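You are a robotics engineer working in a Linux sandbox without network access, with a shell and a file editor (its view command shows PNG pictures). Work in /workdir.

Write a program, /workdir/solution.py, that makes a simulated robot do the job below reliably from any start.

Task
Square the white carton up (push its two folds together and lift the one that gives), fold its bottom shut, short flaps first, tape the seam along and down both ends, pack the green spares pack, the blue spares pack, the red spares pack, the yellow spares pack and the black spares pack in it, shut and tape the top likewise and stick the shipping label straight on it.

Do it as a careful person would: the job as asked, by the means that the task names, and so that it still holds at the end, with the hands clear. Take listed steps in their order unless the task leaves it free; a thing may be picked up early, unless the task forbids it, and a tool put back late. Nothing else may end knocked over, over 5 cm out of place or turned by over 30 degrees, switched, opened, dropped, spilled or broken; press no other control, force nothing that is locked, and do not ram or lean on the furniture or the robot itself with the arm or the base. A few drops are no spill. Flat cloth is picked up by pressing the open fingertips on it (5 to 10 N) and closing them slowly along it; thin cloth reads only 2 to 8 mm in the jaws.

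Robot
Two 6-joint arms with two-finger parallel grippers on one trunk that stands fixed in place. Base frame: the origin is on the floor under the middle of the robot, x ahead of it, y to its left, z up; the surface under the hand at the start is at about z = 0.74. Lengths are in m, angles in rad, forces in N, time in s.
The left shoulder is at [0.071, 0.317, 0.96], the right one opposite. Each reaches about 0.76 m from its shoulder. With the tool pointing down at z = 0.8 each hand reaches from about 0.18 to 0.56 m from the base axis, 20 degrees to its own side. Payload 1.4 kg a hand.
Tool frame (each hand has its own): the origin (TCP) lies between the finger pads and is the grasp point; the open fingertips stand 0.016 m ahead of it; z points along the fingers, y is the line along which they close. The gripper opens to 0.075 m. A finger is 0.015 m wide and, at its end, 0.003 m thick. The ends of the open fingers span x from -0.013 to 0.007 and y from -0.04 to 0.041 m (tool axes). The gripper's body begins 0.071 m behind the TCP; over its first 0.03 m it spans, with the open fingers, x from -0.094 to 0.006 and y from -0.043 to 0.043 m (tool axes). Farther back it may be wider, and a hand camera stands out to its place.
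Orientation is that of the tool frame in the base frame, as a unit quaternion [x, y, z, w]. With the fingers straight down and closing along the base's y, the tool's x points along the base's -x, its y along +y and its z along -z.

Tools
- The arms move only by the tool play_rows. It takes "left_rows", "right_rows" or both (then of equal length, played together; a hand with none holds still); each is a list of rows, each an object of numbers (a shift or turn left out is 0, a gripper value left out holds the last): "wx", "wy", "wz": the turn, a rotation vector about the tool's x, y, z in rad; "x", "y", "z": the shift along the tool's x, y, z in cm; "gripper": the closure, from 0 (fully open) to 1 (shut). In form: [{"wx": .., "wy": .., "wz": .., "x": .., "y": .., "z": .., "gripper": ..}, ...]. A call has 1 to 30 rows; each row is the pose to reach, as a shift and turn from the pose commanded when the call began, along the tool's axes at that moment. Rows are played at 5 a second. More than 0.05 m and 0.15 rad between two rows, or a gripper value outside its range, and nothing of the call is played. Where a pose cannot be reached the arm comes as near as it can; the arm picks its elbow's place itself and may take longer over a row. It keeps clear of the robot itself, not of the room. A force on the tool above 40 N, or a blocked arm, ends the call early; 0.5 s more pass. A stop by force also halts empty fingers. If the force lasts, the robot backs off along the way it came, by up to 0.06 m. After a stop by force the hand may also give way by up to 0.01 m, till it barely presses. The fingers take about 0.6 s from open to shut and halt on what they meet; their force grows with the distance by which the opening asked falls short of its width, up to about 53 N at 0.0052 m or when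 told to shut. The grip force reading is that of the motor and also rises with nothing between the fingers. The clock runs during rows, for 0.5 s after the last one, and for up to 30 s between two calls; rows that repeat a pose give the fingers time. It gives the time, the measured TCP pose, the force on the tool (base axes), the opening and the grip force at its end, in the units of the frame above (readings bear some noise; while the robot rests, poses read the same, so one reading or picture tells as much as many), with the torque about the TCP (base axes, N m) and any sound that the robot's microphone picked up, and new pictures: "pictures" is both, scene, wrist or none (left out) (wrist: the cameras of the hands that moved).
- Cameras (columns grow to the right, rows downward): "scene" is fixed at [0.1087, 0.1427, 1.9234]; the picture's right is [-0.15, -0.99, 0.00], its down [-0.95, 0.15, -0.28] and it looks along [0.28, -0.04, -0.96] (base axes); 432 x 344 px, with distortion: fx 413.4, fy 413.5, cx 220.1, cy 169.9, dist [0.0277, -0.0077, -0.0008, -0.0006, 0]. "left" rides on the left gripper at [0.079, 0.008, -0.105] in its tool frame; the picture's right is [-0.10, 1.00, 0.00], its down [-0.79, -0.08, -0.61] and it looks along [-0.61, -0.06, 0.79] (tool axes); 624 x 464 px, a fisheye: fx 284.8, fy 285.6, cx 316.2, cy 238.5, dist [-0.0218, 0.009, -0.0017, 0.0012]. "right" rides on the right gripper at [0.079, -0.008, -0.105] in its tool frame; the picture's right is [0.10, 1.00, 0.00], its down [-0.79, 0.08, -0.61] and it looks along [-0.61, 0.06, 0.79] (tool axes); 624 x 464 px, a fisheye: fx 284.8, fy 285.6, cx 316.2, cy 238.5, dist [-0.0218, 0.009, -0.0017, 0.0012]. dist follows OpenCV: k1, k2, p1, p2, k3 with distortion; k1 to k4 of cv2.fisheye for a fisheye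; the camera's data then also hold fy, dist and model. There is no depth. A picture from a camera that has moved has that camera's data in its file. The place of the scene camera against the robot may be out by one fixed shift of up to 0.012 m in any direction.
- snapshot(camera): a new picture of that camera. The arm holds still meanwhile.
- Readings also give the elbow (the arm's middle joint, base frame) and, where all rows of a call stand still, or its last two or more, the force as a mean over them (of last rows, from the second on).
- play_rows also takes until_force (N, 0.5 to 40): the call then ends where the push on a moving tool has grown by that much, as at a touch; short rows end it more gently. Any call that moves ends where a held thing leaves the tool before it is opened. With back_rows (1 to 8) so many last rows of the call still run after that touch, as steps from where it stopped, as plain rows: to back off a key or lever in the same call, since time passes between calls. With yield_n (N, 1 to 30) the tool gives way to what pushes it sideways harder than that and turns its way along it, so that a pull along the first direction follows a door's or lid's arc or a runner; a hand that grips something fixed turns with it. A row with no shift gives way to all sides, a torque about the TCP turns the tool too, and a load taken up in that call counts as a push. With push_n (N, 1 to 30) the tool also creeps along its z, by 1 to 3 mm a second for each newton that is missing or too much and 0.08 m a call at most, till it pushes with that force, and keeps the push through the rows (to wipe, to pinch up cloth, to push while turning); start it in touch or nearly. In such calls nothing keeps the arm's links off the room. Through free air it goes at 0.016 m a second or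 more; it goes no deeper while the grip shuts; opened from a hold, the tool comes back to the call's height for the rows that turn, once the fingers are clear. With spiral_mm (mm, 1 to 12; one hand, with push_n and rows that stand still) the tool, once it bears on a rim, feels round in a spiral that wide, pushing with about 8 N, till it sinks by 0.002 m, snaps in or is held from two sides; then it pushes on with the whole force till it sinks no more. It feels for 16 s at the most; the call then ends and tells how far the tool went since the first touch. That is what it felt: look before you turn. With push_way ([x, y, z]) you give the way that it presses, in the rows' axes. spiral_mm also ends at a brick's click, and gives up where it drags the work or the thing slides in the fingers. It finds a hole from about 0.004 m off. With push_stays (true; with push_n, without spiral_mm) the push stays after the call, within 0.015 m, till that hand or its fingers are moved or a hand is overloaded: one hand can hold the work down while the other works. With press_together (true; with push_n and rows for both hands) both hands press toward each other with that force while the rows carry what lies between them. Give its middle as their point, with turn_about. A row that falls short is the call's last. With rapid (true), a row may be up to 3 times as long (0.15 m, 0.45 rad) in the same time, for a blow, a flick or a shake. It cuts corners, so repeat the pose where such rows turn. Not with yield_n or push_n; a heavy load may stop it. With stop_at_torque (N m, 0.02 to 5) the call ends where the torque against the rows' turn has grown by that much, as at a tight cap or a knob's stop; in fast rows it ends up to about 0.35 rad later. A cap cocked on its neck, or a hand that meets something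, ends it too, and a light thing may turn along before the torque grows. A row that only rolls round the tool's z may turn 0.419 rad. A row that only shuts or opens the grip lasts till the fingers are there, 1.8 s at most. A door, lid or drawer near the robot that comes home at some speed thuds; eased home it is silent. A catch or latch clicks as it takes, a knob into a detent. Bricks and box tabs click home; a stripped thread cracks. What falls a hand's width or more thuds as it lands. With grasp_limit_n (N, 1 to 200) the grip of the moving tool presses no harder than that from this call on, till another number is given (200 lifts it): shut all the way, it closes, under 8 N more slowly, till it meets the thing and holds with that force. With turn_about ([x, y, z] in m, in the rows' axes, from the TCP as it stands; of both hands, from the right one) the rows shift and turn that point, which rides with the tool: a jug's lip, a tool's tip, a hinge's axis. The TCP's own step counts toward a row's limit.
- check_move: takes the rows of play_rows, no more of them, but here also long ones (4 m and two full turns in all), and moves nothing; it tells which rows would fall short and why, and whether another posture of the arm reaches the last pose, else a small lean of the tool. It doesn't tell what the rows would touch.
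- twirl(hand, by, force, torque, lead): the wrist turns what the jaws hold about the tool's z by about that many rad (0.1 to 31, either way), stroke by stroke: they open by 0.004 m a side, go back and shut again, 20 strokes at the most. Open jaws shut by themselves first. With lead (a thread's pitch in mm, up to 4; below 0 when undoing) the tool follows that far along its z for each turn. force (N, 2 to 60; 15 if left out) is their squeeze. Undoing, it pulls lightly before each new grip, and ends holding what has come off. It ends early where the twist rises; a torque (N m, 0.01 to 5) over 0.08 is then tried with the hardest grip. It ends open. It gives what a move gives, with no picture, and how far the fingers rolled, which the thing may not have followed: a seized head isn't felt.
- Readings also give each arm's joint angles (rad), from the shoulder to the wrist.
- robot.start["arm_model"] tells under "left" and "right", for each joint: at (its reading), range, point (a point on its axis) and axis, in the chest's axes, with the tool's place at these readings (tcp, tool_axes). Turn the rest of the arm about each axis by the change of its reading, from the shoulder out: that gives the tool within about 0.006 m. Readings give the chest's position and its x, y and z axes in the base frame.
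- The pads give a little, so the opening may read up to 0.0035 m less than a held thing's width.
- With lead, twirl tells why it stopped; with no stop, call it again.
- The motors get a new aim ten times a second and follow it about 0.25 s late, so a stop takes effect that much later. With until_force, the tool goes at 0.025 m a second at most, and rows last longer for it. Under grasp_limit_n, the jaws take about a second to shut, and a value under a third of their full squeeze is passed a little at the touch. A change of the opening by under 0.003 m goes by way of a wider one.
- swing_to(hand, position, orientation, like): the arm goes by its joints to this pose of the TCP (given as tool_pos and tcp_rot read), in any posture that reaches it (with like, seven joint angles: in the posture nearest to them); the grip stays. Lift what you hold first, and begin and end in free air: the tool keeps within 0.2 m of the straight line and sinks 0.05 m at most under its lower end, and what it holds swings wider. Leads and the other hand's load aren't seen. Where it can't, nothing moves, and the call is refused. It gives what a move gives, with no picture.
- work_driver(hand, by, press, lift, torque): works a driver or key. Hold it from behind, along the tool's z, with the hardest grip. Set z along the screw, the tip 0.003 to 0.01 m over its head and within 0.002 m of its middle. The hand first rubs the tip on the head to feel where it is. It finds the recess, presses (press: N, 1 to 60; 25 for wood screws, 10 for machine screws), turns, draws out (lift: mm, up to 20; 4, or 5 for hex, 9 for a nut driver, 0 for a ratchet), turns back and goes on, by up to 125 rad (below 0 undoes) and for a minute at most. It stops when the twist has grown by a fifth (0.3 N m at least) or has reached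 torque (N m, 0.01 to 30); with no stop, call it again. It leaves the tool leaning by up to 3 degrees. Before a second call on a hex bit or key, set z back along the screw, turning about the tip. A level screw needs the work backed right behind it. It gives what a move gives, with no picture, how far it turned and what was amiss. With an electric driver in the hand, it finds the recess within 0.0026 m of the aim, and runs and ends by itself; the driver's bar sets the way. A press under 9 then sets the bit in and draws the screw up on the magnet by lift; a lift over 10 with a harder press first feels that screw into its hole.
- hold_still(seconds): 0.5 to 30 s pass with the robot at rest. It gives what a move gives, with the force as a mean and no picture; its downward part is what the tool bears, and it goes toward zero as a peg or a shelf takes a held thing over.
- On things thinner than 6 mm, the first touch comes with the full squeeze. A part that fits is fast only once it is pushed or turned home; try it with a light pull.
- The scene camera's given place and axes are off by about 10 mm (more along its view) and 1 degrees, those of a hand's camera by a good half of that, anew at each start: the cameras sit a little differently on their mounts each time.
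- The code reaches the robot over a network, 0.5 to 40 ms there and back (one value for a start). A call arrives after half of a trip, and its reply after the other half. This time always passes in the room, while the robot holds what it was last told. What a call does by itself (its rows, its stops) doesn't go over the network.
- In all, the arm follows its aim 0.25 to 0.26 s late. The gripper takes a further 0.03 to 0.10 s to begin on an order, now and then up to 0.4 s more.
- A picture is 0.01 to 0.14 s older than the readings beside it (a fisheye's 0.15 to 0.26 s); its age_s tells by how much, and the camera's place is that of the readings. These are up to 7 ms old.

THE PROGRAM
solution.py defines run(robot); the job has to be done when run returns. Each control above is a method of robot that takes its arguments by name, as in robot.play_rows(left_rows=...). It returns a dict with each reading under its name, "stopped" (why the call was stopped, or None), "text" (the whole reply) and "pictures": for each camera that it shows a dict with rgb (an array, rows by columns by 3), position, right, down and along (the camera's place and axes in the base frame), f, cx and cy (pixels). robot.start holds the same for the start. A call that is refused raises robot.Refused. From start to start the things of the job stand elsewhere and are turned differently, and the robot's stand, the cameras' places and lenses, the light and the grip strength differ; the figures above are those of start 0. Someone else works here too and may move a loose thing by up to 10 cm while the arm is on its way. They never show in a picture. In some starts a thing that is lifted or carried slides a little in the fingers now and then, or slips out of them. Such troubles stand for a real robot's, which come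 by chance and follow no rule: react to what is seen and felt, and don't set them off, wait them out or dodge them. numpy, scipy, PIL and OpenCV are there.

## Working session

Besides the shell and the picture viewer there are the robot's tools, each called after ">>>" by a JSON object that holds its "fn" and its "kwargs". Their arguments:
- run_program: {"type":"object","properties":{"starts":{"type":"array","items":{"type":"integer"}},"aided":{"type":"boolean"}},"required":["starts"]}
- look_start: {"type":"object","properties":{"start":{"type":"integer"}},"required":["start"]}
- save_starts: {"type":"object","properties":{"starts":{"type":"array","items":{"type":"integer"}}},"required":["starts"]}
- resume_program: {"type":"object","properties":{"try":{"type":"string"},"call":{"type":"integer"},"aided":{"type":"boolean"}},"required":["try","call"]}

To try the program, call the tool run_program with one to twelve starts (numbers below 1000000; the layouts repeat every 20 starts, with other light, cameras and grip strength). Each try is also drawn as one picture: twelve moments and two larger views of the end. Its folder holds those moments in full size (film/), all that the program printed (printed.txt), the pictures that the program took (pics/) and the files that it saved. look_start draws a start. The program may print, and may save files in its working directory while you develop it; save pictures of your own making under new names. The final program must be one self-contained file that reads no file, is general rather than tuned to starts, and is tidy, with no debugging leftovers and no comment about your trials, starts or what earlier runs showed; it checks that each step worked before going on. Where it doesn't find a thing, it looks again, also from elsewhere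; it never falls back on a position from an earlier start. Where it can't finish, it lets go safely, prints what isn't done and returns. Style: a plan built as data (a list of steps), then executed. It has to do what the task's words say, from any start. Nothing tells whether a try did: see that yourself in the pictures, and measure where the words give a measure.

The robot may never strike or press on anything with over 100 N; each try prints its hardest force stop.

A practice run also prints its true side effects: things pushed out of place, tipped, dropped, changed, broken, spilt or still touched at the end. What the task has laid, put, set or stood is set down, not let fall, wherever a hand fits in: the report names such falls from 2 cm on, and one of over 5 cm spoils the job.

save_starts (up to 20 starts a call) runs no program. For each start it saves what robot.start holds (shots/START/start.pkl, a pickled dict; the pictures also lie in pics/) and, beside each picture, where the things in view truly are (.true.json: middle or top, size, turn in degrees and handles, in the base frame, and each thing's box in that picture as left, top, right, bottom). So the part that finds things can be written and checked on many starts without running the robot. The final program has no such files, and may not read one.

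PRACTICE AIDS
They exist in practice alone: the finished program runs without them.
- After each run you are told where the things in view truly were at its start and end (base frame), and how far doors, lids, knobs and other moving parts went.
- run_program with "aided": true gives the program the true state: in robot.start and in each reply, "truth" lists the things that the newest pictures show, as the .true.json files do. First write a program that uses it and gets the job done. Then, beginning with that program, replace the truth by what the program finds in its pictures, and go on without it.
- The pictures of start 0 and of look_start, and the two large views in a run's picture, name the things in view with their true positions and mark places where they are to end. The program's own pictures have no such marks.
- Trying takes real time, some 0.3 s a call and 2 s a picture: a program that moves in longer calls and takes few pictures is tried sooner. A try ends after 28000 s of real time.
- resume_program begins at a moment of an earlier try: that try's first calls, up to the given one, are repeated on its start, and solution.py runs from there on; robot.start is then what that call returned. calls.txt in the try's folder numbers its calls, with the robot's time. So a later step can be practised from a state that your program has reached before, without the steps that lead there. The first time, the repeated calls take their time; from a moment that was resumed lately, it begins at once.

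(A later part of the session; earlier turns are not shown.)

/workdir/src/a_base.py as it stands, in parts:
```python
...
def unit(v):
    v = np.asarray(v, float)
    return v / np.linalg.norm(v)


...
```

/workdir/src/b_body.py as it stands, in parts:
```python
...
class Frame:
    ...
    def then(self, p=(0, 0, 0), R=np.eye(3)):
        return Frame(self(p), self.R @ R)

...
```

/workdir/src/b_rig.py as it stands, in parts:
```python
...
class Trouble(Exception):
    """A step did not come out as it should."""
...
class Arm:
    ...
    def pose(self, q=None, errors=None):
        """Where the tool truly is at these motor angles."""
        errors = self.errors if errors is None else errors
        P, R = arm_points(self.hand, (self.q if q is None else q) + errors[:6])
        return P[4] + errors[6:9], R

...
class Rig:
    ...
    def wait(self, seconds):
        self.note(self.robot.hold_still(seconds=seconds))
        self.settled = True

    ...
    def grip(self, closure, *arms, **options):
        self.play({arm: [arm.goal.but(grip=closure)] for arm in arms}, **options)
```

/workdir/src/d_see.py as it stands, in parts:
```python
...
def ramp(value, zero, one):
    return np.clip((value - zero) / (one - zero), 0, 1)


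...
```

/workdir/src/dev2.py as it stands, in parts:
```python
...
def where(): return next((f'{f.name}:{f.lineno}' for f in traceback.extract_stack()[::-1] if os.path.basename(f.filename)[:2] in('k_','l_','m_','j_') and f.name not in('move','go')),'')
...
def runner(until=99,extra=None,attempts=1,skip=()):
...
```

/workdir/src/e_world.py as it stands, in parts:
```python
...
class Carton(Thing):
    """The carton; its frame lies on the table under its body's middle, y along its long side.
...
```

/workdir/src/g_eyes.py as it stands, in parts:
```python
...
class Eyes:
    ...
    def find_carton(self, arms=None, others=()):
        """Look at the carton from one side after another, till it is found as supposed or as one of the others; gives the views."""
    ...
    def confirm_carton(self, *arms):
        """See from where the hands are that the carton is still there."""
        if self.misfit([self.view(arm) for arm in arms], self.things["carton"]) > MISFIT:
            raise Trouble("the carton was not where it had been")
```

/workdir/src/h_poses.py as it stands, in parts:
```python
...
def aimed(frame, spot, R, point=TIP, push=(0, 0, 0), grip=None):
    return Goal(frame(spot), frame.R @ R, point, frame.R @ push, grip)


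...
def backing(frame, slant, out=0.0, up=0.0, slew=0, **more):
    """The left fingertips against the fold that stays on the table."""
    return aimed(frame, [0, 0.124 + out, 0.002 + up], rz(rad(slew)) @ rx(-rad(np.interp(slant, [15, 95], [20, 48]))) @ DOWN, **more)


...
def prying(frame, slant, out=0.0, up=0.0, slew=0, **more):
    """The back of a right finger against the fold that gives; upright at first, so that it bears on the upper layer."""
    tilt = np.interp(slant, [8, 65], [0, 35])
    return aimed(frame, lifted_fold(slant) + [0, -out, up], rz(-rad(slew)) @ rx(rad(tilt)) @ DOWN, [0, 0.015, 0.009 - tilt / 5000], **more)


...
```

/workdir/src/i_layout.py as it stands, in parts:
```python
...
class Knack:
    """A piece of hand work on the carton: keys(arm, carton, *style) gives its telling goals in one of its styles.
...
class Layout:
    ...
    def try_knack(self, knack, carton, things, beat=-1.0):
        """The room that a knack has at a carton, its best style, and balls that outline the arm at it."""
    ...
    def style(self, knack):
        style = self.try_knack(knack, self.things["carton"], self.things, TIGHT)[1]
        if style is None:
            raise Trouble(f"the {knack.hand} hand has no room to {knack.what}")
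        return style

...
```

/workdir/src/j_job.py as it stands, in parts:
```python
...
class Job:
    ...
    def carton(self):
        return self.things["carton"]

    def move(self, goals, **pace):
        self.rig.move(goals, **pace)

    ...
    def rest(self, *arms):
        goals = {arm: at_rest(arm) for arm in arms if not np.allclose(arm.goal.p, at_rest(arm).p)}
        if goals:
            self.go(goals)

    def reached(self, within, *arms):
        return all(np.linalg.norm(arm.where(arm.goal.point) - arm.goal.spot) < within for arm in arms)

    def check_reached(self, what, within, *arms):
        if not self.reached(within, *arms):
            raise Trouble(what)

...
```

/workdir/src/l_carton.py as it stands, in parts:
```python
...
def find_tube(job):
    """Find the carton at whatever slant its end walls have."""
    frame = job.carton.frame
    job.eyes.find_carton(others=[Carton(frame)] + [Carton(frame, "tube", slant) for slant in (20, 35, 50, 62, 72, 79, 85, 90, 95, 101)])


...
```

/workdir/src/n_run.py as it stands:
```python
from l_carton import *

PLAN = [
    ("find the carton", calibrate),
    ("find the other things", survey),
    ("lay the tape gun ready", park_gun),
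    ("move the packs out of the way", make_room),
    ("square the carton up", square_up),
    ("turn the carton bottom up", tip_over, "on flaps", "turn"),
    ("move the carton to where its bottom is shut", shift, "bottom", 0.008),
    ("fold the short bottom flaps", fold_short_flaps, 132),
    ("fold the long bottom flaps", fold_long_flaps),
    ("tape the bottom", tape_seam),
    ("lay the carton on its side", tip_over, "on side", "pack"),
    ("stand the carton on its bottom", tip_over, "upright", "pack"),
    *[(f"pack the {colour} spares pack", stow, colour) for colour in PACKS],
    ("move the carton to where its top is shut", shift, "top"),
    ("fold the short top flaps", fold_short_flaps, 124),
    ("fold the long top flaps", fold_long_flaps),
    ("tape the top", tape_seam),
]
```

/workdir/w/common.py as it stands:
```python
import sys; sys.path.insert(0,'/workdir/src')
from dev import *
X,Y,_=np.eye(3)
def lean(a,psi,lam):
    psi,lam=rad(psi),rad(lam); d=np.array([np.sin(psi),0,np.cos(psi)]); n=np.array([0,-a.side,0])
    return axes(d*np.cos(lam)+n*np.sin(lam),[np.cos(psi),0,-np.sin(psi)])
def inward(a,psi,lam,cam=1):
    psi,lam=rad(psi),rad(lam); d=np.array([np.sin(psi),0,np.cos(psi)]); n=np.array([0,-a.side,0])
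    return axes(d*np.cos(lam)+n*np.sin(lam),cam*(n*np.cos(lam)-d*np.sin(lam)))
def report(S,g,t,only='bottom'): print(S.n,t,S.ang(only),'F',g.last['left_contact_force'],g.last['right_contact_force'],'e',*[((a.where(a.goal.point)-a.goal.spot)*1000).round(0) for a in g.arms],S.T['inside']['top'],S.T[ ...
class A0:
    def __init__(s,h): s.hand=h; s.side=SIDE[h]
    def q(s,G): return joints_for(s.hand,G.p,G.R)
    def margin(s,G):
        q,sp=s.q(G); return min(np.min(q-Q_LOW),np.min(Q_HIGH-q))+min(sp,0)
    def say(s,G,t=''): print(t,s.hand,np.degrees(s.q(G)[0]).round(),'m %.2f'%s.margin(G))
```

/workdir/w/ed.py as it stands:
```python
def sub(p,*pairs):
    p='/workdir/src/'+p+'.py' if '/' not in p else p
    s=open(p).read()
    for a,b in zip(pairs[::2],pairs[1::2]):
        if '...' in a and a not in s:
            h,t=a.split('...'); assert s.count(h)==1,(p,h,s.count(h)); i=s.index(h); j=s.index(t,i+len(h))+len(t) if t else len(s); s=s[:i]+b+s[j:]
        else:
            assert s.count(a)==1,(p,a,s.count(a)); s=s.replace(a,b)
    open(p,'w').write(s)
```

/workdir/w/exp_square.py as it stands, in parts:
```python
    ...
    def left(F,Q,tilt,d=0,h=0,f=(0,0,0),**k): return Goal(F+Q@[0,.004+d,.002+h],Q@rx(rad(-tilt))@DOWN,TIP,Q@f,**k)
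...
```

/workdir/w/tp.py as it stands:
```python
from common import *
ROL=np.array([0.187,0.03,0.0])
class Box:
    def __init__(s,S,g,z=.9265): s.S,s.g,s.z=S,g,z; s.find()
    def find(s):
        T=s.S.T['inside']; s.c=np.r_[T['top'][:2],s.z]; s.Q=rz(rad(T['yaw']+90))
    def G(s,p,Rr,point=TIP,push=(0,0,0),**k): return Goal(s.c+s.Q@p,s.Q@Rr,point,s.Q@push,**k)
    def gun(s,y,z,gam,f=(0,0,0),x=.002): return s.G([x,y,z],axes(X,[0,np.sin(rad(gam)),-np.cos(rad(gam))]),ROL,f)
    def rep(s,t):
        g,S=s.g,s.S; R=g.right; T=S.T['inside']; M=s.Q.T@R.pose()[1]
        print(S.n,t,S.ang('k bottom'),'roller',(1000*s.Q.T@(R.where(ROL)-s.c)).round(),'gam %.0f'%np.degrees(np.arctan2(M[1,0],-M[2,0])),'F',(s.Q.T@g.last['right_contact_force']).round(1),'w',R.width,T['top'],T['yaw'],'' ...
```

View /workdir/start0/pics/000_scene.png

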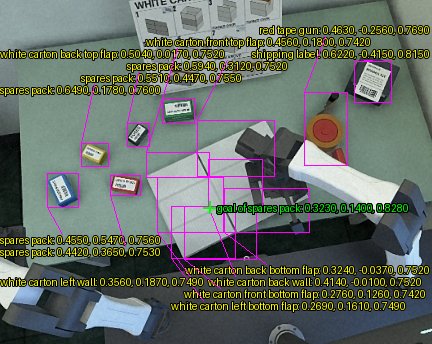

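```bash
cd /workdir; ls runs | tail -30; cat w/exp_label.py; cat w/exp_long.py | head -120
```

```text
048_start0
049_start0
050_start0
051_start0
052_start0
053_start0
054_start20
054_start21
054_start22
054_start23
054_start24
054_start25
054_start26
054_start27
054_start28
054_start29
055_start30
055_start31
055_start32
056_start30
057_start32
058_start33
058_start34
059_start33
060_start33
061_start34
062_start34
063_start33
064_start33
065_start33
import sys; sys.path.insert(0,'/workdir/w')
from tp import *
@session
def run(S,g):
    L,R=g.arms; B=Box(S,g)
    def rep(t):
        T=S.T['shipping label']; print(S.n,t,(1000*B.Q.T@(T['centre']-B.c)).round(),T['yaw']-S.T['inside']['yaw'],T['tilt'],T['foot_top_z'],T['n']==S.n,S.T['inside']['top'],'R',(1000*B.Q.T@(R.where()-B.c)).round(),g.last['right_contact_force'],R.width)
    def P(y,z,t=27,**k): return B.G([y,.02,z+.002],ry(rad(t))@rz(rad(25))@axes(X,-Y),**k)
    def W(y,z,f=0,x=-.04,**k): return B.G([y,.02,z+.002],inward(L,175,30,-1),push=-UP*f,**k)
    g.move({R:P(-.12,.10),L:W(.02,.05).but(Y*.15,grip=1)},by_joints=True)
    for y,z in ((-.02,.075),(-.025,.05),(-.035,.025),(-.041,.006)):
        g.move({R:P(y,z)},speed=.05,rest=1); rep('down')
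    g.snap('left')
    g.move({L:[W(.02,.03),W(.02,0),W(.02,0,6)]},speed=.07); rep('pin')
    g.move({R:P(-.041,.010,grip=.85)},rest=2); rep('open'); g.snap('right')
    g.move({R:P(-.08,.012)},speed=.02); rep('out'); g.move({R:P(-.2,.05)}); rep('away')
    g.move({L:W(-.05,0,6)},speed=.04); rep('wiped')
    g.move({L:[W(-.05,.04),W(0,.08).but(Y*.02)]},speed=.08,rest=2); rep('free'); g.snap('left','scene')
import sys; sys.path.insert(0,'/workdir/w')
from common import *
@session
def run(S,g):
    L,R=g.arms; c=np.array([.441,.001,.9265]); Q=np.eye(3); rep=lambda t:report(S,g,t)
    def G(p,Rr,point=TIP,push=(0,0,0),**k): return Goal(c+Q@p,Q@Rr,point,Q@push,**k)
    def on(s,al,y,r,d=0): return np.array([s*(.087-r*np.sin(rad(al))+d*np.cos(rad(al))),y,r*np.cos(rad(al))+d*np.sin(rad(al))])
    def pinch(s,al,out=0,d=0,**k): return G(on(s,al,.102+out,.064,d),inward(L,180-s*(al+min(al/5,3)),62 if s>0 else 80,-1),(0,0,0),**k)
    g.move({a:a.goal.but(Y*a.side*.14+UP*.03) for a in g.arms})
    g.move({L:pinch(1,0,.07,grip=.3)},by_joints=True)
    g.move({L:pinch(1,0)},speed=.08); g.grip(1,L)
    c=np.array([.46,-.04,.9265]); Q=rz(rad(18))
    g.move({L:pinch(1,0)},speed=.06); rep('dragged')
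    for al in(20,40,55): g.move({L:pinch(1,al,push=-2*UP)},speed=.05); rep(al)
    RR=rz(rad(-30))@inward(R,180,40,-1)
    def press(al,d=0,f=0,**k): return G(on(1,al,-.05,.06,.004+d),RR,push=-UP*f,**k)
    g.move({R:press(70,.04,grip=1),L:pinch(1,70,push=-2*UP)}); rep('round')
    g.move({R:[press(70,.01),press(70,0,4)]},speed=.06); rep('both')
    g.move({L:pinch(1,70,0,.003,grip=.82)},rest=2); g.move({L:pinch(1,70,.06,.003)},speed=.08); rep('out')
    g.move({R:[press(90,0,10)],L:pinch(1,60,.08,.003,grip=.3)},speed=.05); rep('flat')
    g.move({L:pinch(-1,0,.05)},by_joints=True,rest=2); g.snap('scene','left')
    g.move({L:pinch(-1,0)},speed=.08); g.grip(1,L); rep('near')
    for al in(20,40,55,70): g.move({L:pinch(-1,al)},speed=.05); rep(al)
    def seam(a,y,z,f=0,**k): return G([0,y,.004+z],inward(a,180,40,-1) if a is L else RR,push=-UP*f,**k)
    g.move({R:[press(90,.055),seam(R,-.04,.055,grip=0),seam(R,-.04,.04),seam(R,-.04,.02,8)]},speed=.06); rep('straddle'); g.snap('scene','left')
    g.move({L:pinch(-1,70,0,.003,grip=.82)},rest=2); g.move({L:pinch(-1,70,.05,.003)},speed=.08); rep('out')
    g.move({R:seam(R,-.04,0,18)},speed=.05); rep('flat')
    g.move({L:seam(L,.17,.06,grip=.4)},by_joints=True); g.move({L:[seam(L,.09,.02),seam(L,.09,0),seam(L,.09,0,10)]},speed=.07); rep('held')
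    g.move({R:[seam(R,-.04,.04),seam(R,-.2,.04).but(-X*.06)]},speed=.1); rep('away'); g.snap('scene','left')
    a=rad(-75); h=Goal(np.array([0.29,-0.33,0.769])+rz(a)[:,0]*.015,rz(a+np.pi)@DOWN)
    g.move({R:h.but(UP*.1,grip=0)},by_joints=True); g.move({R:h},speed=.08); g.grip(1,R)
    R.load=(3.8,np.array([.07,0,0])); g.move({R:h.but(UP*.2)},rest=2)
    ROL=np.array([0.187,0.03,0.0])
    def gun(y,z,gam,f=(0,0,0)): return G([.004,y,z],axes(X,[0,np.sin(rad(gam)),-np.cos(rad(gam))]),ROL,f)
    g.move({R:[gun(-.27,0,0)]},by_joints=True,rest=2)
    g.move({R:[gun(-.17,-.055,10)]},rest=2); st(g,'hover',[R])
    g.snap('scene','left','right'); S.show('red tape gun')
```

```bash
cd /workdir/w; cat > /tmp/e.py <<'EOF'
import sys; sys.path.insert(0,'/workdir/w')
from ed import sub
sub('h_poses','def backing(...**more)\n\n\ndef lifted_fold','''def backing(frame, slant, out=0.0, up=0.0, slew=0, **more):
    """The lower edge of the left fingertips against the fold that stays on the table."""
    return aimed(frame, [0, 0.124 + out, up], rz(rad(slew)) @ rx(-rad(np.interp(slant, [40, 95], [35, 48]))) @ DOWN, TIP + Y * 0.003, **more)


def lifted_fold''')
sub('l_carton','''    left, right = job.arms
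    frame, first, slews...    if not job.reached(0.022, right):''','''    left, right = job.arms
    find_tube(job)
    frame, first, slews = job.carton.frame, job.carton.slant, job.layout.style(BACK) + job.layout.style(PRY)
    job.go({left: backing(frame, first, 0.008, 0.05, slews[0], grip=1), right: prying(frame, first, 0.015, 0.05, slews[1], grip=0.72)})
    job.eyes.confirm_carton(left, right)
    job.move({left: [backing(frame, first, 0.008, 0, slews[0], push=-UP * force) for force in (0, 6)],
              right: prying(frame, first, 0.015, 0, slews[1])}, speed=0.05, rest=1)
    level = left.where(left.goal.point)[2] - TABLE + 0.0025
    job.move({left: backing(frame, first, 0.008, level, slews[0])})
    frame = frame.then(Y * 0.003)

    def squeeze(slant, force):
        push = unit([0, 0.12, 0.004] - lifted_fold(slant)) * force
        job.move({left: backing(frame, slant, 0, level + 0.002 * (slant > 60), slews[0], push=-Y * push[1]),
                  right: prying(frame, slant, 0, 0, slews[1], push=push)}, speed=0.04)

    for slant, force in ((2, 2), (2, 6), (5, 14), (5, 25), (8, 24), (15, 18), (25, 12), (40, 8), (60, 6)):
        if slant >= first:
            squeeze(slant, force)
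    if not job.reached(0.022, right):''')
EOF
python /tmp/e.py; cat > /workdir/solution.py <<'EOF'
import sys; sys.path.insert(0,'/workdir/src')
from dev2 import *
run=runner()
EOF
python dry2.py 0 | cut -c1-600
```

```text
0:s(0.44,0.00,0) t(0.42,0.00,0) b(0.43,-0.08,0) p(0.44,0.08,0) t(0.49,-0.10,0) 5s DONE sim 725 calls 283 cpu 13
   tape_seam:153  arms 0.005
```

>>> {"fn": "resume_program", "kwargs": {"try": "058_start33", "call": 102, "aided": true}}

```text
start 33: the program ran to its end; ended at 220 s after 36 calls; force stops 0; side effects: none; picture: runs/066_start33/film.png
truly, at the start (base frame, m): white carton middle [0.348, 0.044, 0.742], turned -70.0 degrees; spares pack middle [0.398, 0.254, 0.76], turned 84.0 degrees; white carton inside top [0.306, 0.029, 0.828], turned -70.0 degrees; spares pack middle [0.274, 0.279, 0.756], turned -115.0 degrees; spares pack middle [0.511, 0.389, 0.753], turned 78.0 degrees; spares pack middle [0.374, 0.421, 0.755], turned 114.0 degrees; spares pack middle [0.534, 0.289, 0.752], turned 71.0 degrees; shipping label middle [0.424, -0.53, 0.815], turned -91.0 degrees; white carton front bottom flap middle [0.259, 0.012, 0.742], turned to 0.0 degrees (shut 90.0, open 0.0); white carton left bottom flap middle [0.251, 0.047, 0.749], turned to 0.0 degrees (shut 90.0, open 0.0); white carton back bottom flap middle [0.317, -0.148, 0.752], turned to 0.0 degrees (shut 90.0, open 0.0); white carton left wall middle [0.336, 0.077, 0.749], turned to 2.0 degrees (shut 90.0, open 0.0); white carton back wall middle [0.405, -0.116, 0.752], turned to 178.0 degrees (shut 90.0, open 0.0); white carton front top flap middle [0.436, 0.076, 0.742], turned to 0.0 degrees (shut 90.0, open 0.0); white carton left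 top flap middle [0.42, 0.108, 0.749], turned to 0.0 degrees (shut 90.0, open 0.0); white carton back top flap middle [0.494, -0.084, 0.752], turned to 0.0 degrees (shut 90.0, open 0.0)
truly, at the end (base frame, m): white carton middle [0.399, 0.129, 0.742], turned -79.0 degrees; spares pack middle [0.302, 0.397, 0.76], turned 121.0 degrees; white carton inside top [0.355, 0.121, 0.828], turned -79.0 degrees; spares pack middle [0.274, 0.279, 0.756], turned -115.0 degrees; spares pack middle [0.528, 0.396, 0.753], turned 91.0 degrees; spares pack middle [0.374, 0.421, 0.755], turned 114.0 degrees; spares pack middle [0.54, 0.292, 0.752], turned 75.0 degrees; shipping label middle [0.424, -0.53, 0.815], turned -91.0 degrees; white carton left wall middle [0.389, 0.181, 0.795], turned to 36.2 degrees (shut 90.0, open 0.0); white carton left bottom flap middle [0.3, 0.165, 0.795], turned to 0.1 degrees (shut 90.0, open 0.0); white carton left top flap middle [0.477, 0.198, 0.795], turned to 0.0 degrees (shut 90.0, open 0.0); white carton right bottom flap middle [0.345, -0.073, 0.792], turned to -0.0 degrees (shut 90.0, open 0.0); white carton back bottom flap middle [0.331, -0.023, 0.846], turned to 0.1 degrees (shut 90.0, open 0.0); white carton right wall middle [0.433, -0.057, 0.792], turned to 36.2 degrees (shut 90.0, open 0.0); white carton back wall middle [0.424, -0.005, 0.846], turned to 143.8 degrees (shut 90.0, open 0.0); white carton front bottom flap middle [0.306, 0.112, 0.742], turned to 0.9 degrees (shut 90.0, open 0.0)
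truly, parts that move: white carton front bottom flap turns from 90 (shut) to 0 (open) degrees: 0 at the start, 0 to 0.9 on the way, 0.9 at the end; white carton left bottom flap turns from 90 (shut) to 0 (open) degrees: 0 at the start, 0 to 0.1 on the way, 0.1 at the end; white carton back bottom flap turns from 90 (shut) to 0 (open) degrees: 0 at the start, 0 to 0.1 on the way, 0.1 at the end; white carton left wall turns from 90 (shut) to 0 (open) degrees: 2 at the start, 2 to 105.1 on the way, 36.2 at the end; white carton back wall turns from 90 (shut) to 0 (open) degrees: 178 at the start, 74.9 to 178 on the way, 143.8 at the end; white carton front top flap turns from 90 (shut) to 0 (open) degrees: 0 at the start, 0 to 0.8 on the way, 0.8 at the end; white carton left top flap turns from 90 (shut) to 0 (open) degrees: 0 at the start, 0 to 0 on the way, 0 at the end; white carton back top flap turns from 90 (shut) to 0 (open) degrees: 0 at the start, 0 to 0.3 on the way, 0.3 at the end

 ['square_up:48'] Trouble('the carton does not stay square')
t 220.2 real 53
```

```bash
cd /workdir; grep -v "misfit\|fit \[" runs/066_start33/trace.txt | cut -c1-200; cat w/tw.py; python w/tw.py 066 2>&1 | cut -c1-200 | tail -30
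```

```text
#104 t=154 find_tube:7 L e[ 0  0 -2] F[3 2 0] w69.5 m0.56 R e[-2  3 -2] F[ 1 -2  0] w46.7 m0.33  
#109 t=162 square_up:15 L e[-2  0 -1] F[0 0 2] w0.0 m0.78 R e[-1  0  1] F[-6 -1  0] w20.9 m0.61  
#113 t=165 square_up:17 L e[-5  2 -1] F[-3  2 11] w0.0 m0.77 R e[ 0 -1  1] F[0 0 2] w20.9 m0.75  
#114 t=166 square_up:20 L e[-4  1 -1] F[ 3  0 -3] w0.0 m0.77  
#115 t=167 squeeze:25 L e[2 0 0] F[-4  4  2] w0.0 m0.77 R e[-1 -3 -1] F[ 6 -4 -1] w20.5 m0.77  
#116 t=168 squeeze:25 L e[3 0 1] F[-4  6  2] w0.0 m0.77 R e[-1 -1  0] F[ 1 -7 -1] w20.1 m0.77  
#117 t=169 squeeze:25 L e[ 4 -2  1] F[-2 12  1] w0.0 m0.77 R e[-1  1 -1] F[  5 -13  -2] w19.4 m0.74  
#118 t=170 squeeze:25 L e[ 6 -4  2] F[-6 24  3] w0.0 m0.77 R e[-5  5  1] F[ 12 -24   0] w18.2 m0.74  
#119 t=170 squeeze:25 L e[ 6 -4  2] F[-8 23  2] w0.0 m0.77 R e[-5  4 -1] F[  9 -21   0] w18.6 m0.72  
#120 t=172 squeeze:25 L e[ 6 -3  1] F[-3 17  3] w0.0 m0.77 R e[-3  1  0] F[  6 -15   0] w19.0 m0.64  
#121 t=173 squeeze:25 L e[ 6 -2  1] F[ 0 12  2] w0.0 m0.77 R e[-2 -4 -1] F[  4 -12   1] w19.8 m0.54  
#122 t=175 squeeze:25 L e[ 5 -2  0] F[ 1 12  1] w0.0 m0.77 R e[  1 -10  -3] F[ 5 -9  4] w19.8 m0.41  
#123 t=177 squeeze:25 L e[ 9 -4  2] F[-3  2  0] w0.0 m0.77 R e[0 5 1] F[-2 -2 -1] w20.5 m0.31  
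#124 t=178 squeeze:25 L e[ 5 -1 -1] F[-1  1  0] w0.0 m0.77 R e[-2  0 -2] F[ 4 -2 -1] w20.5 m0.31  
#125 t=181 squeeze:25 L e[ 1 -1  0] F[-4  2  0] w0.0 m0.80 R e[-1  0 -2] F[ 5 -2  0] w20.5 m0.56  
#126 t=183 squeeze:25 L e[ 0  0 -1] F[0 2 1] w0.0 m0.74 R e[ 0  2 -1] F[-3 -2  1] w20.5 m0.63  
#127 t=185 square_up:40 R e[  1  -7 -11] F[-4 -2  0] w20.5 m0.65  
#128 t=186 square_up:41 L e[ 4  1 -4] F[ 1  0 -4] w0.0 m0.73  
#129 t=188 rest:31 L e[ 1 -2 -1] F[1 0 2] w0.0 m0.17  
#130 t=191 square_up:43 R e[ 2 -2 -9] F[-6 -3  0] w20.9 m0.61  
#133 t=213 square_up:45 R e[1 0 0] F[-5  2 -1] w20.9 m0.17  
#135 t=219 find_tube:7 L e[-2 -1 -2] F[1 0 0] w0.0 m0.55 R e[-2  1 -1] F[ 2 -3  0] w20.9 m0.47  
import sys,pickle,glob
L=pickle.load(open(glob.glob(f'/workdir/runs/{sys.argv[1]}*')[-1]+'/log.pkl','rb'))
for n,nm,kw,r in L:
    if int(sys.argv[2])<=n<=int(sys.argv[3]):
        T={t['name'].replace('white carton ',''):t for t in r['truth']}
        print(n,*[(T[k].get('pivot',T[k]['centre']),T[k].get('now','')) for k in('white carton','back wall') if k in T])
Traceback (most recent call last):
  File "/workdir/w/tw.py", line 4, in <module>
    if int(sys.argv[2])<=n<=int(sys.argv[3]):
           ~~~~~~~~^^^
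IndexError: list index out of range
```

View /workdir/runs/066_start33/film.png

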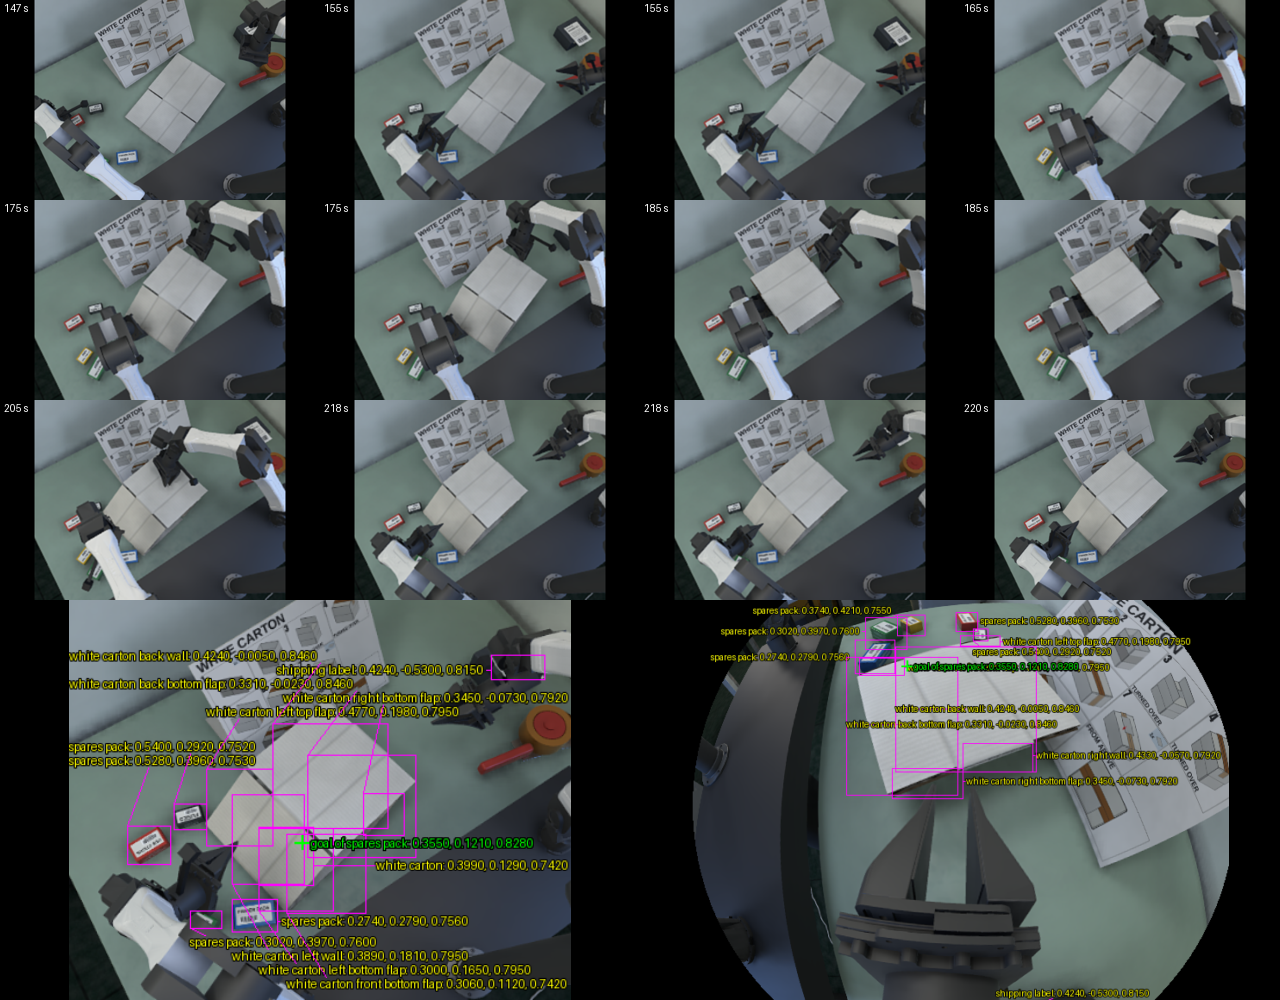

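```bash
cd /workdir; python w/tw.py 066 121 133 2>&1 | cut -c1-200; cat w/exp_square.py
```

```text
121 ([0.353, 0.039, 0.742], '') ([0.442, -0.222, 0.812], 156.4)
122 ([0.353, 0.039, 0.742], '') ([0.436, -0.203, 0.846], 143.0)
123 ([0.357, 0.034, 0.744], '') ([0.418, -0.144, 0.901], 113.5)
124 ([0.354, 0.037, 0.745], '') ([0.412, -0.137, 0.905], 112.6)
125 ([0.422, -0.003, 0.748], '') ([0.417, -0.14, 0.92], 96.6)
126 ([0.422, -0.001, 0.753], '') ([0.418, -0.087, 0.927], 81.0)
127 ([0.423, -0.003, 0.758], '') ([0.419, -0.067, 0.928], 74.9)
128 ([0.424, 0.04, 0.767], '') ([0.42, -0.076, 0.925], 82.5)
129 ([0.399, 0.129, 0.742], '') ([0.446, -0.123, 0.844], 143.8)
130 ([0.399, 0.129, 0.742], '') ([0.446, -0.123, 0.844], 143.8)
131 ([0.399, 0.129, 0.742], '') ([0.446, -0.123, 0.844], 143.8)
132 ([0.399, 0.129, 0.742], '') ([0.446, -0.123, 0.844], 143.8)
133 ([0.399, 0.129, 0.742], '') ([0.446, -0.123, 0.844], 143.8)
import sys; sys.path.insert(0,'/workdir/src')
from dev import *
@session
def run(S,g):
    L,R=g.arms
    def left(F,Q,tilt,d=0,h=0,f=(0,0,0),**k): return Goal(F+Q@[0,.004+d,.002+h],Q@rx(rad(-tilt))@DOWN,TIP,Q@f,**k)
    def right(F,Q,a,tilt,f=(0,0,0),d=0,h=0,**k): return Goal(F+Q@[0,-.24-.17*np.cos(rad(a))-d,.004+.17*np.sin(rad(a))+h],Q@rx(rad(tilt))@DOWN,[0,-.002,.008],Q@f,**k)
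    def rep(t): print(S.n,t,S.ang('wall'),S.T['back wall']['pivot'],'F',g.last['left_contact_force'],g.last['right_contact_force'],'e',((L.where()-L.goal.spot)*1000).round(0),((R.where(R.goal.point)-R.goal.spot)*1000).round(0))
    F=np.array([.42,.132,.74]); Q=rz(0); g.snap('scene')
    def state():
        g.snap('scene'); T=S.T['back wall']; a=180-T['now']; Q=rz(np.arctan2(-T['axis'][1],-T['axis'][0]))
        F=np.r_[T['pivot'][:2],.74]+Q@[0,.24+.17*np.cos(rad(a)),0]; return F,Q,a
    def release():
        F,Q,a=state()
        for a in[130,115,105,95,85,75,65]:
            g.move({R:right(F,Q,a,min(45,95-a/2),h=.02,d=.015)},speed=.05); print(a,S.T['right wall']['now'],end=' | ')
        g.move({R:R.goal.but([0,-.04,.02])}); rep('free')
    def over():
        F,Q,a=state()
        g.move({L:[left(F,Q,48,.03,.06),left(F,Q,48,.003)],R:[right(F,Q,a,45,d=.02,h=.02)]})
        g.move({R:[right(F,Q,b,45) for b in np.linspace(a,95,4)]+[right(F,Q,100,35,[0,2,-8])]},speed=.06)
        g.move({L:[L.goal.but([0,.05,.05]),L.goal.but([0,.2,.12])]})
        g.move({R:[right(F,Q,a,85-a/2,[0,2,-8]) for a in(115,129)]},speed=.06); rep('over')
    S.hold_still(seconds=15); release()
    over(); release()
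    over(); S.hold_still(seconds=30); release()
    over(); S.hold_still(seconds=30); S.hold_still(seconds=30); release()
    g.move({R:Goal([.33,-.3,.95],DOWN)}); g.snap('scene'); S.hold_still(seconds=20); rep('later')
```

```bash
cd /workdir/w; cat > /tmp/e.py <<'EOF'
import sys; sys.path.insert(0,'/workdir/w')
from ed import sub
sub('h_poses','def prying(...[0, -0.002, 0.008], **more)','''def prying(frame, slant, out=0.0, up=0.0, slew=0, **more):
    """The back of a right finger against the fold that gives; upright at first, so that it bears on the upper layer."""
    tilt = np.interp(slant, [8, 65], [0, 20])
    return aimed(frame, lifted_fold(slant) + [0, -out, up], rz(-rad(slew)) @ rx(rad(tilt)) @ DOWN, [0, 0.0045, 0.009 - tilt / 5000], **more)


def bending(frame, slant, out=0.0, up=0.0, slew=0, **more):
    """The right fingers, a little apart, round the lifted fold."""
    return aimed(frame, lifted_fold(slant) + [0, -out, up], rz(-rad(slew)) @ rx(rad(min(45, 88 - slant / 2))) @ DOWN, [0, -0.002, 0.008], **more)''')
sub('i_layout','PRY = Knack(...SLEWS, 0.02)','''PRY = Knack("right", "pry the carton", lambda arm, carton, slew: [prying(carton.frame, *key, slew) for key in ((2, 0.015, 0.05), (2, 0.015, 0), (75, 0, 0))], SLEWS)
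LIFT_FOLD = Knack("right", "lift the fold", lambda arm, carton, slew: [bending(carton.frame, *key, slew) for key in ((20, 0.03, 0.03), (20, 0, 0), (65, 0, 0))],
                  SLEWS, 0.045)''','for knack in (BACK, PRY)','for knack in (BACK, PRY, LIFT_FOLD)')
sub('l_carton','def find_tube(...raise Trouble("the carton does not stay square")','''def find_tube(job):
    """Find the carton at whatever slant its end walls have; gives that slant."""
    frame = job.carton.frame
    job.eyes.find_carton(others=[Carton(frame)] + [Carton(frame, "tube", slant) for slant in range(10, 106, 5)])
    return job.carton.slant


def back_up(job, slew, right_goal):
    """Set the left fingertips beside their fold, just over the table as they feel it; gives that height."""
    left, frame, slant = job.left, job.carton.frame, job.carton.slant
    job.eyes.confirm_carton(*job.arms)
    job.move({left: [backing(frame, slant, 0.008, 0, slew, push=-UP * force) for force in (0, 6)], job.right: right_goal}, speed=0.05, rest=1)
    level = left.where(left.goal.point)[2] - TABLE + 0.0025
    if level > 0.009:
        raise Trouble("the left fingertips have not got down beside the fold")
    job.move({left: backing(frame, slant, 0.008, level, slew)})
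    return level


def squeeze(job, pose, frame, level, slews, way):
    """Push the two folds toward each other, through a list of slants and forces."""
    pushes = [(slant, unit([0, 0.12, 0.004] - lifted_fold(slant)) * force) for slant, force in way]
    job.move({job.left: [backing(frame, slant, 0, level, slews[0], push=-Y * push[1]) for slant, push in pushes],
              job.right: [pose(frame, slant, 0, 0, slews[1], push=push) for slant, push in pushes]}, speed=0.04)


def pry_open(job):
    """Push the folds of the flat carton together till the right one gives, and lift it."""
    left, right = job.arms
    first = find_tube(job)
    if first >= 15:
        return
    frame, slews = job.carton.frame, job.layout.style(BACK) + job.layout.style(PRY)
    job.go({left: backing(frame, first, 0.008, 0.05, slews[0], grip=1), right: prying(frame, 2, 0.015, 0.05, slews[1], grip=1)})
    level = back_up(job, slews[0], prying(frame, 2, 0.015, 0, slews[1]))
    for way in ([(2, 2), (2, 6)], [(5, 14), (5, 25)], [(8, 24), (15, 18), (25, 12), (40, 8), (60, 6)]):
        squeeze(job, prying, frame, level, slews, way)
    gave = job.reached(0.022, right)
    if gave:
        squeeze(job, prying, frame, level, slews, [(75, 5)])
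        job.rig.wait(CREASE_TIME / 2)
    squeeze(job, prying, frame, level, slews, [(55, 4), (40, 4), (25, 2), (10, 0)])
    job.move({left: backing(frame, 10, 0.015, 0.03, slews[0]), right: prying(frame, 10, 0.025, 0.01, slews[1])}, speed=0.05)
    if not gave:
        raise Trouble("the fold does not give")
    job.things["carton"] = Carton(frame, "tube", 25)


def square_up(job):
    """Open the carton and bend it past square, so that it springs back to square."""
    left, right = job.arms
    pry_open(job)
    first = find_tube(job) - 3
    frame, slews = job.carton.frame, job.layout.style(BACK) + job.layout.style(LIFT_FOLD)
    job.go({left: backing(frame, first, 0.008, 0.05, slews[0], grip=1), right: bending(frame, first, 0.03, 0.03, slews[1], grip=0.4)})
    level = back_up(job, slews[0], bending(frame, first, 0, 0, slews[1]))
    job.rig.grip(0.72, right)
    squeeze(job, bending, frame, level, slews, [(slant, 5) for slant in np.linspace(first, max(first, 65), 4)])
    frame = job.layout.stations["square"].frame
    job.things["carton"] = Carton(frame, "tube", 100)
    squeeze(job, bending, frame, level, (0, 0), [(80, 4), (95, 4)])
    job.move({right: bending(frame, 100, push=[0, 2, -8])}, speed=0.04)
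    job.check_reached("the lifted fold is not between the right fingers", 0.009, right)
    job.move({left: backing(frame, 95, 0.04, 0.04)})
    job.rest(left)
    job.move({right: [bending(frame, slant, push=[0, 2, -8]) for slant in (115, 129)]}, speed=0.06)
    job.rig.wait(CREASE_TIME + 2)
    job.move({right: [bending(frame, slant, 0.015, 0.02) for slant in (130, 115, 105, 95, 85, 75, 65)] + [bending(frame, 65, 0.06, 0.04)]}, speed=0.04)
    if abs(find_tube(job) - 90) > 6:
        raise Trouble("the carton does not stay square")''')
EOF
python /tmp/e.py; python dry2.py 0 | cut -c1-600
```

```text
0:s(0.44,0.00,0) t(0.42,0.00,0) b(0.43,-0.08,0) p(0.44,0.08,0) t(0.49,-0.10,0) 4s DONE sim 726 calls 284 cpu 12
   tape_seam:178  arms 0.005
```

>>> {"fn": "resume_program", "kwargs": {"try": "058_start33", "call": 102, "aided": true}}

```text
start 33: the program ran to its end; ended at 212 s after 33 calls; force stops 1, the hardest at 40 N; side effects: ship carton right is still touched; ship carton back is still touched; ship carton left is still touched; picture: runs/067_start33/film.png
truly, at the start (base frame, m): white carton middle [0.348, 0.044, 0.742], turned -70.0 degrees; spares pack middle [0.398, 0.254, 0.76], turned 84.0 degrees; white carton inside top [0.306, 0.029, 0.828], turned -70.0 degrees; spares pack middle [0.274, 0.279, 0.756], turned -115.0 degrees; spares pack middle [0.511, 0.389, 0.753], turned 78.0 degrees; spares pack middle [0.374, 0.421, 0.755], turned 114.0 degrees; spares pack middle [0.534, 0.289, 0.752], turned 71.0 degrees; shipping label middle [0.424, -0.53, 0.815], turned -91.0 degrees; white carton front bottom flap middle [0.259, 0.012, 0.742], turned to 0.0 degrees (shut 90.0, open 0.0); white carton left bottom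 flap middle [0.251, 0.047, 0.749], turned to 0.0 degrees (shut 90.0, open 0.0); white carton back bottom flap middle [0.317, -0.148, 0.752], turned to 0.0 degrees (shut 90.0, open 0.0); white carton left wall middle [0.336, 0.077, 0.749], turned to 2.0 degrees (shut 90.0, open 0.0); white carton back wall middle [0.405, -0.116, 0.752], turned to 178.0 degrees (shut 90.0, open 0.0); white carton front top flap middle [0.436, 0.076, 0.742], turned to 0.0 degrees (shut 90.0, open 0.0); white carton left top flap middle [0.42, 0.108, 0.749], turned to 0.0 degrees (shut 90.0, open 0.0); white carton back top flap middle [0.494, -0.084, 0.752], turned to 0.0 degrees (shut 90.0, open 0.0)
truly, at the end (base frame, m): white carton middle [0.351, 0.036, 0.742], turned -71.0 degrees; spares pack middle [0.302, 0.397, 0.76], turned 121.0 degrees; white carton inside top [0.309, 0.022, 0.829], turned -71.0 degrees; spares pack middle [0.274, 0.279, 0.756], turned -115.0 degrees; spares pack middle [0.528, 0.396, 0.753], turned 91.0 degrees; spares pack middle [0.374, 0.421, 0.755], turned 114.0 degrees; spares pack middle [0.534, 0.289, 0.752], turned 71.0 degrees; shipping label middle [0.424, -0.53, 0.815], turned -91.0 degrees; white carton left wall middle [0.322, 0.121, 0.824], turned to 68.0 degrees (shut 90.0, open 0.0); white carton right wall middle [0.401, -0.109, 0.822], turned to 68.0 degrees (shut 90.0, open 0.0); white carton left bottom flap middle [0.237, 0.092, 0.824], turned to 0.0 degrees (shut 90.0, open 0.0); white carton back wall middle [0.372, -0.024, 0.904], turned to 112.0 degrees (shut 90.0, open 0.0); white carton left top flap middle [0.407, 0.15, 0.823], turned to 0.0 degrees (shut 90.0, open 0.0); white carton right top flap middle [0.486, -0.08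, 0.822], turned to -0.0 degrees (shut 90.0, open 0.0); white carton right bottom flap middle [0.316, -0.138, 0.823], turned to -0.0 degrees (shut 90.0, open 0.0); white carton back top flap middle [0.461, 0.007, 0.903], turned to 0.0 degrees (shut 90.0, open 0.0)
truly, parts that move: white carton front bottom flap turns from 90 (shut) to 0 (open) degrees: 0 at the start, 0 to 0.1 on the way, 0.1 at the end; white carton left bottom flap turns from 90 (shut) to 0 (open) degrees: 0 at the start, 0 to 0 on the way, 0 at the end; white carton back bottom flap turns from 90 (shut) to 0 (open) degrees: 0 at the start, 0 to 0 on the way, 0 at the end; white carton left wall turns from 90 (shut) to 0 (open) degrees: 2 at the start, 2 to 81.2 on the way, 68 at the end; white carton back wall turns from 90 (shut) to 0 (open) degrees: 178 at the start, 98.8 to 178 on the way, 112 at the end; white carton front top flap turns from 90 (shut) to 0 (open) degrees: 0 at the start, 0 to 0 on the way, 0 at the end; white carton left top flap turns from 90 (shut) to 0 (open) degrees: 0 at the start, 0 to 0 on the way, 0 at the end; white carton back top flap turns from 90 (shut) to 0 (open) degrees: 0 at the start, 0 to 0 on the way, 0 at the end

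 ['square_up:64', 'squeeze:26', 'move:23', 'move:146', 'play:17', 'play:171', 'check_stop:122'] Trouble('the move was stopped: stopped in row 3 (left hand): the force on the tool passed its limit at 40 N (the readings are from after the stop); the commanded pose is now the measured one')
t 211.8 real 47
```

```bash
cd /workdir; grep -v "misfit\|fit \[" runs/067_start33/trace.txt | cut -c1-160;  python w/tw.py 067 113 136 2>&1 | cut -c1-200 | uniq -f1; grep misfit runs/067_start33/trace.txt | tail -24 | cut -c1-100
```

```text
#104 t=154 find_tube:7 L e[-1 -1 -2] F[3 2 0] w69.5 m0.56 R e[-1  2 -2] F[ 1 -2  0] w46.7 m0.33  
#109 t=162 pry_open:37 L e[-3  1  0] F[0 0 2] w0.0 m0.78 R e[-1  1  2] F[-4 -1  1] w0.0 m0.62  
#113 t=165 back_up:15 L e[-4  3 -1] F[ 0  3 11] w0.0 m0.77 R e[-1 -1  0] F[0 0 2] w0.0 m0.76  
#114 t=166 back_up:19 L e[-4  1 -1] F[ 2  0 -3] w0.0 m0.77  
#115 t=167 squeeze:26 L e[ 3 -1  1] F[-4  7  2] w0.0 m0.78 R e[-2 -1  0] F[ 8 -8 -2] w0.0 m0.77  
#116 t=168 squeeze:26 L e[ 7 -4  2] F[-5 24  1] w0.0 m0.78 R e[-3  5  1] F[ 13 -24  -1] w0.0 m0.75  
#117 t=174 squeeze:26 L e[ 6 -2  0] F[-4  1  0] w0.0 m0.78 R e[-2  7  2] F[-3 -3 -1] w0.0 m0.34  
#118 t=175 squeeze:26 L e[ 7 -2  0] F[-2  1  0] w0.0 m0.78 R e[ 0  5 -1] F[ 2 -2 -1] w0.0 m0.33  
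#120 t=187 squeeze:26 L e[-1  0  1] F[ 0  1 -1] w0.0 m0.78 R e[-1 -2  1] F[ 0 -2  2] w0.0 m0.70  
#121 t=188 pry_open:46 L e[ 1  1 -1] F[ 2 -1 -2] w0.0 m0.76 R e[ 1 -3  1] F[-3  0  0] w0.0 m0.66  
#123 t=195 find_tube:7 L e[-3  0  0] F[ 0  0 -2] w0.0 m0.56 R e[ 0  1 -1] F[ 1 -2  1] w0.0 m0.33  
#127 t=202 square_up:58 L e[-4 -1  0] F[ 2  0 -2] w0.0 m0.32 R e[0 1 0] F[-6  2  1] w44.5 m0.23  
#131 t=205 back_up:15 L e[-9  1  0] F[-7 10 24] w0.0 m0.30 R e[ 0  0 -1] F[1 0 0] w44.5 m0.42  
#132 t=206 back_up:19 L e[-6  1 -1] F[ 0  1 -3] w0.0 m0.30  
#133 t=206 square_up:60 R e[0 1 0] F[ 2 -1  0] w20.5 m0.42  
#134 t=211 squeeze:26 L e[-2  0 -1] F[-2  5  4] w0.0 m0.26 R e[-2  4  2] F[ 6 -3  2] w21.7 m0.43  
#135 t=212 squeeze:26 L e[0 0 0] F[ 2  1 -1] w0.0 m0.27 R e[0 0 0] F[-5 -1 -1] w20.9 m0.44  stopped in row 3 (left hand): the force on the tool passed its limit
113 ([0.348, 0.044, 0.742], '') ([0.446, -0.229, 0.75], 178.0)
115 ([0.351, 0.038, 0.742], '') ([0.447, -0.235, 0.75], 178.0)
116 ([0.353, 0.038, 0.742], '') ([0.448, -0.235, 0.759], 174.7)
117 ([0.355, 0.035, 0.742], '') ([0.417, -0.144, 0.899], 113.7)
118 ([0.356, 0.034, 0.744], '') ([0.404, -0.106, 0.914], 99.9)
119 ([0.358, 0.034, 0.745], '') ([0.404, -0.105, 0.914], 98.8)
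120 ([0.35, 0.038, 0.742], '') ([0.445, -0.227, 0.796], 162.2)
121 ([0.349, 0.038, 0.742], '') ([0.445, -0.227, 0.795], 162.3)
125 ([0.445, -0.227, 0.795], 162.3)
129 ([0.349, 0.038, 0.742], '') ([0.445, -0.227, 0.795], 162.3)
133 ([0.349, 0.038, 0.742], '') ([0.446, -0.228, 0.791], 163.7)
134 ([0.349, 0.036, 0.742], '') ([0.411, -0.139, 0.9], 112.7)
135 ([0.351, 0.036, 0.742], '') ([0.411, -0.137, 0.902], 112.0)
   #112 misfit 0.000 flat 2 [0.351 0.042] 19.0
   fit [140.] 2   #126 misfit 0.006 tube 25 [0.35  0.036] 19.4
   fit [102.] 2   #126 misfit 0.011 flat 2 [0.356 0.037] 20.9
   fit [102.] 2   #126 misfit 0.003 tube 10 [0.352 0.04 ] 20.3
   fit [123.] 2   #126 misfit 0.001 tube 15 [0.351 0.039] 20.0
   fit [196.] 2   #126 misfit 0.000 tube 20 [0.349 0.039] 19.5
   fit [140.] 2   #126 misfit 0.006 tube 25 [0.35  0.036] 19.4
   fit [93.] 2   #126 misfit 0.023 tube 30 [0.349 0.035] 19.4
   fit [85.] 2   #126 misfit 0.041 tube 35 [0.349 0.035] 19.5
   fit [83.] 2   #126 misfit 0.066 tube 40 [0.35  0.035] 19.5
   fit [63.] 2   #126 misfit 0.077 tube 45 [0.354 0.024] 19.4
   fit [50.] 2   #126 misfit 0.094 tube 50 [0.361 0.002] 19.4
   fit [44.] 2   #126 misfit 0.183 tube 55 [0.35  0.034] 19.6
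   fit [44.] 2   #126 misfit 0.215 tube 60 [0.35  0.034] 19.6
   fit [44.] 2   #126 misfit 0.246 tube 65 [0.35  0.034] 19.6
   fit [44.] 2   #126 misfit 0.272 tube 70 [0.35  0.034] 19.6
   fit [39.] 2   #126 misfit 0.292 tube 75 [0.35  0.033] 19.6
   fit [45.] 2   #126 misfit 0.309 tube 80 [0.35  0.033] 19.6
   fit [42.] 2   #126 misfit 0.323 tube 85 [0.351 0.033] 19.6
   fit [41.] 2   #126 misfit 0.336 tube 90 [0.351 0.033] 19.6
   fit [42.] 2   #126 misfit 0.337 tube 95 [0.351 0.032] 19.6
   fit [43.] 2   #126 misfit 0.336 tube 100 [0.351 0.032] 19.5
   fit [27.] 2   #126 misfit 0.339 tube 105 [0.352 0.03 ] 19.5
   #130 misfit 0.000 tube 20 [0.349 0.039] 19.5
```

```bash
cd /workdir/w; cat > /tmp/e.py <<'EOF'
import sys; sys.path.insert(0,'/workdir/w')
from ed import sub
sub('i_layout','''    def style(self, knack):
        style = self.try_knack(knack, self.things["carton"], self.things, TIGHT)[1]''','''    def style(self, knack, carton=None):
        style = self.try_knack(knack, carton or self.things["carton"], self.things, TIGHT)[1]''')
sub('l_carton','frame, slews = job.carton.frame, job.layout.style(BACK) + job.layout.style(PRY)','''frame = job.carton.frame
    slews = [job.layout.style(knack, Carton(frame))[0] for knack in (BACK, PRY)]''',
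'frame, slews = job.carton.frame, job.layout.style(BACK) + job.layout.style(LIFT_FOLD)','''frame = job.carton.frame
    slews = [job.layout.style(knack, Carton(frame))[0] for knack in (BACK, LIFT_FOLD)]''',
'backing(frame, slant, 0, level, slews[0], push=-Y * push[1])','backing(frame, slant, 0, level + 0.007 * ramp(slant, 40, 65), slews[0], push=-Y * push[1])')
EOF
python /tmp/e.py; python dry2.py 0 | cut -c1-600
```

```text
0:s(0.44,0.00,0) t(0.42,0.00,0) b(0.43,-0.08,0) p(0.44,0.08,0) t(0.49,-0.10,0) 4s DONE sim 726 calls 284 cpu 11
   tape_seam:180  arms 0.005
```

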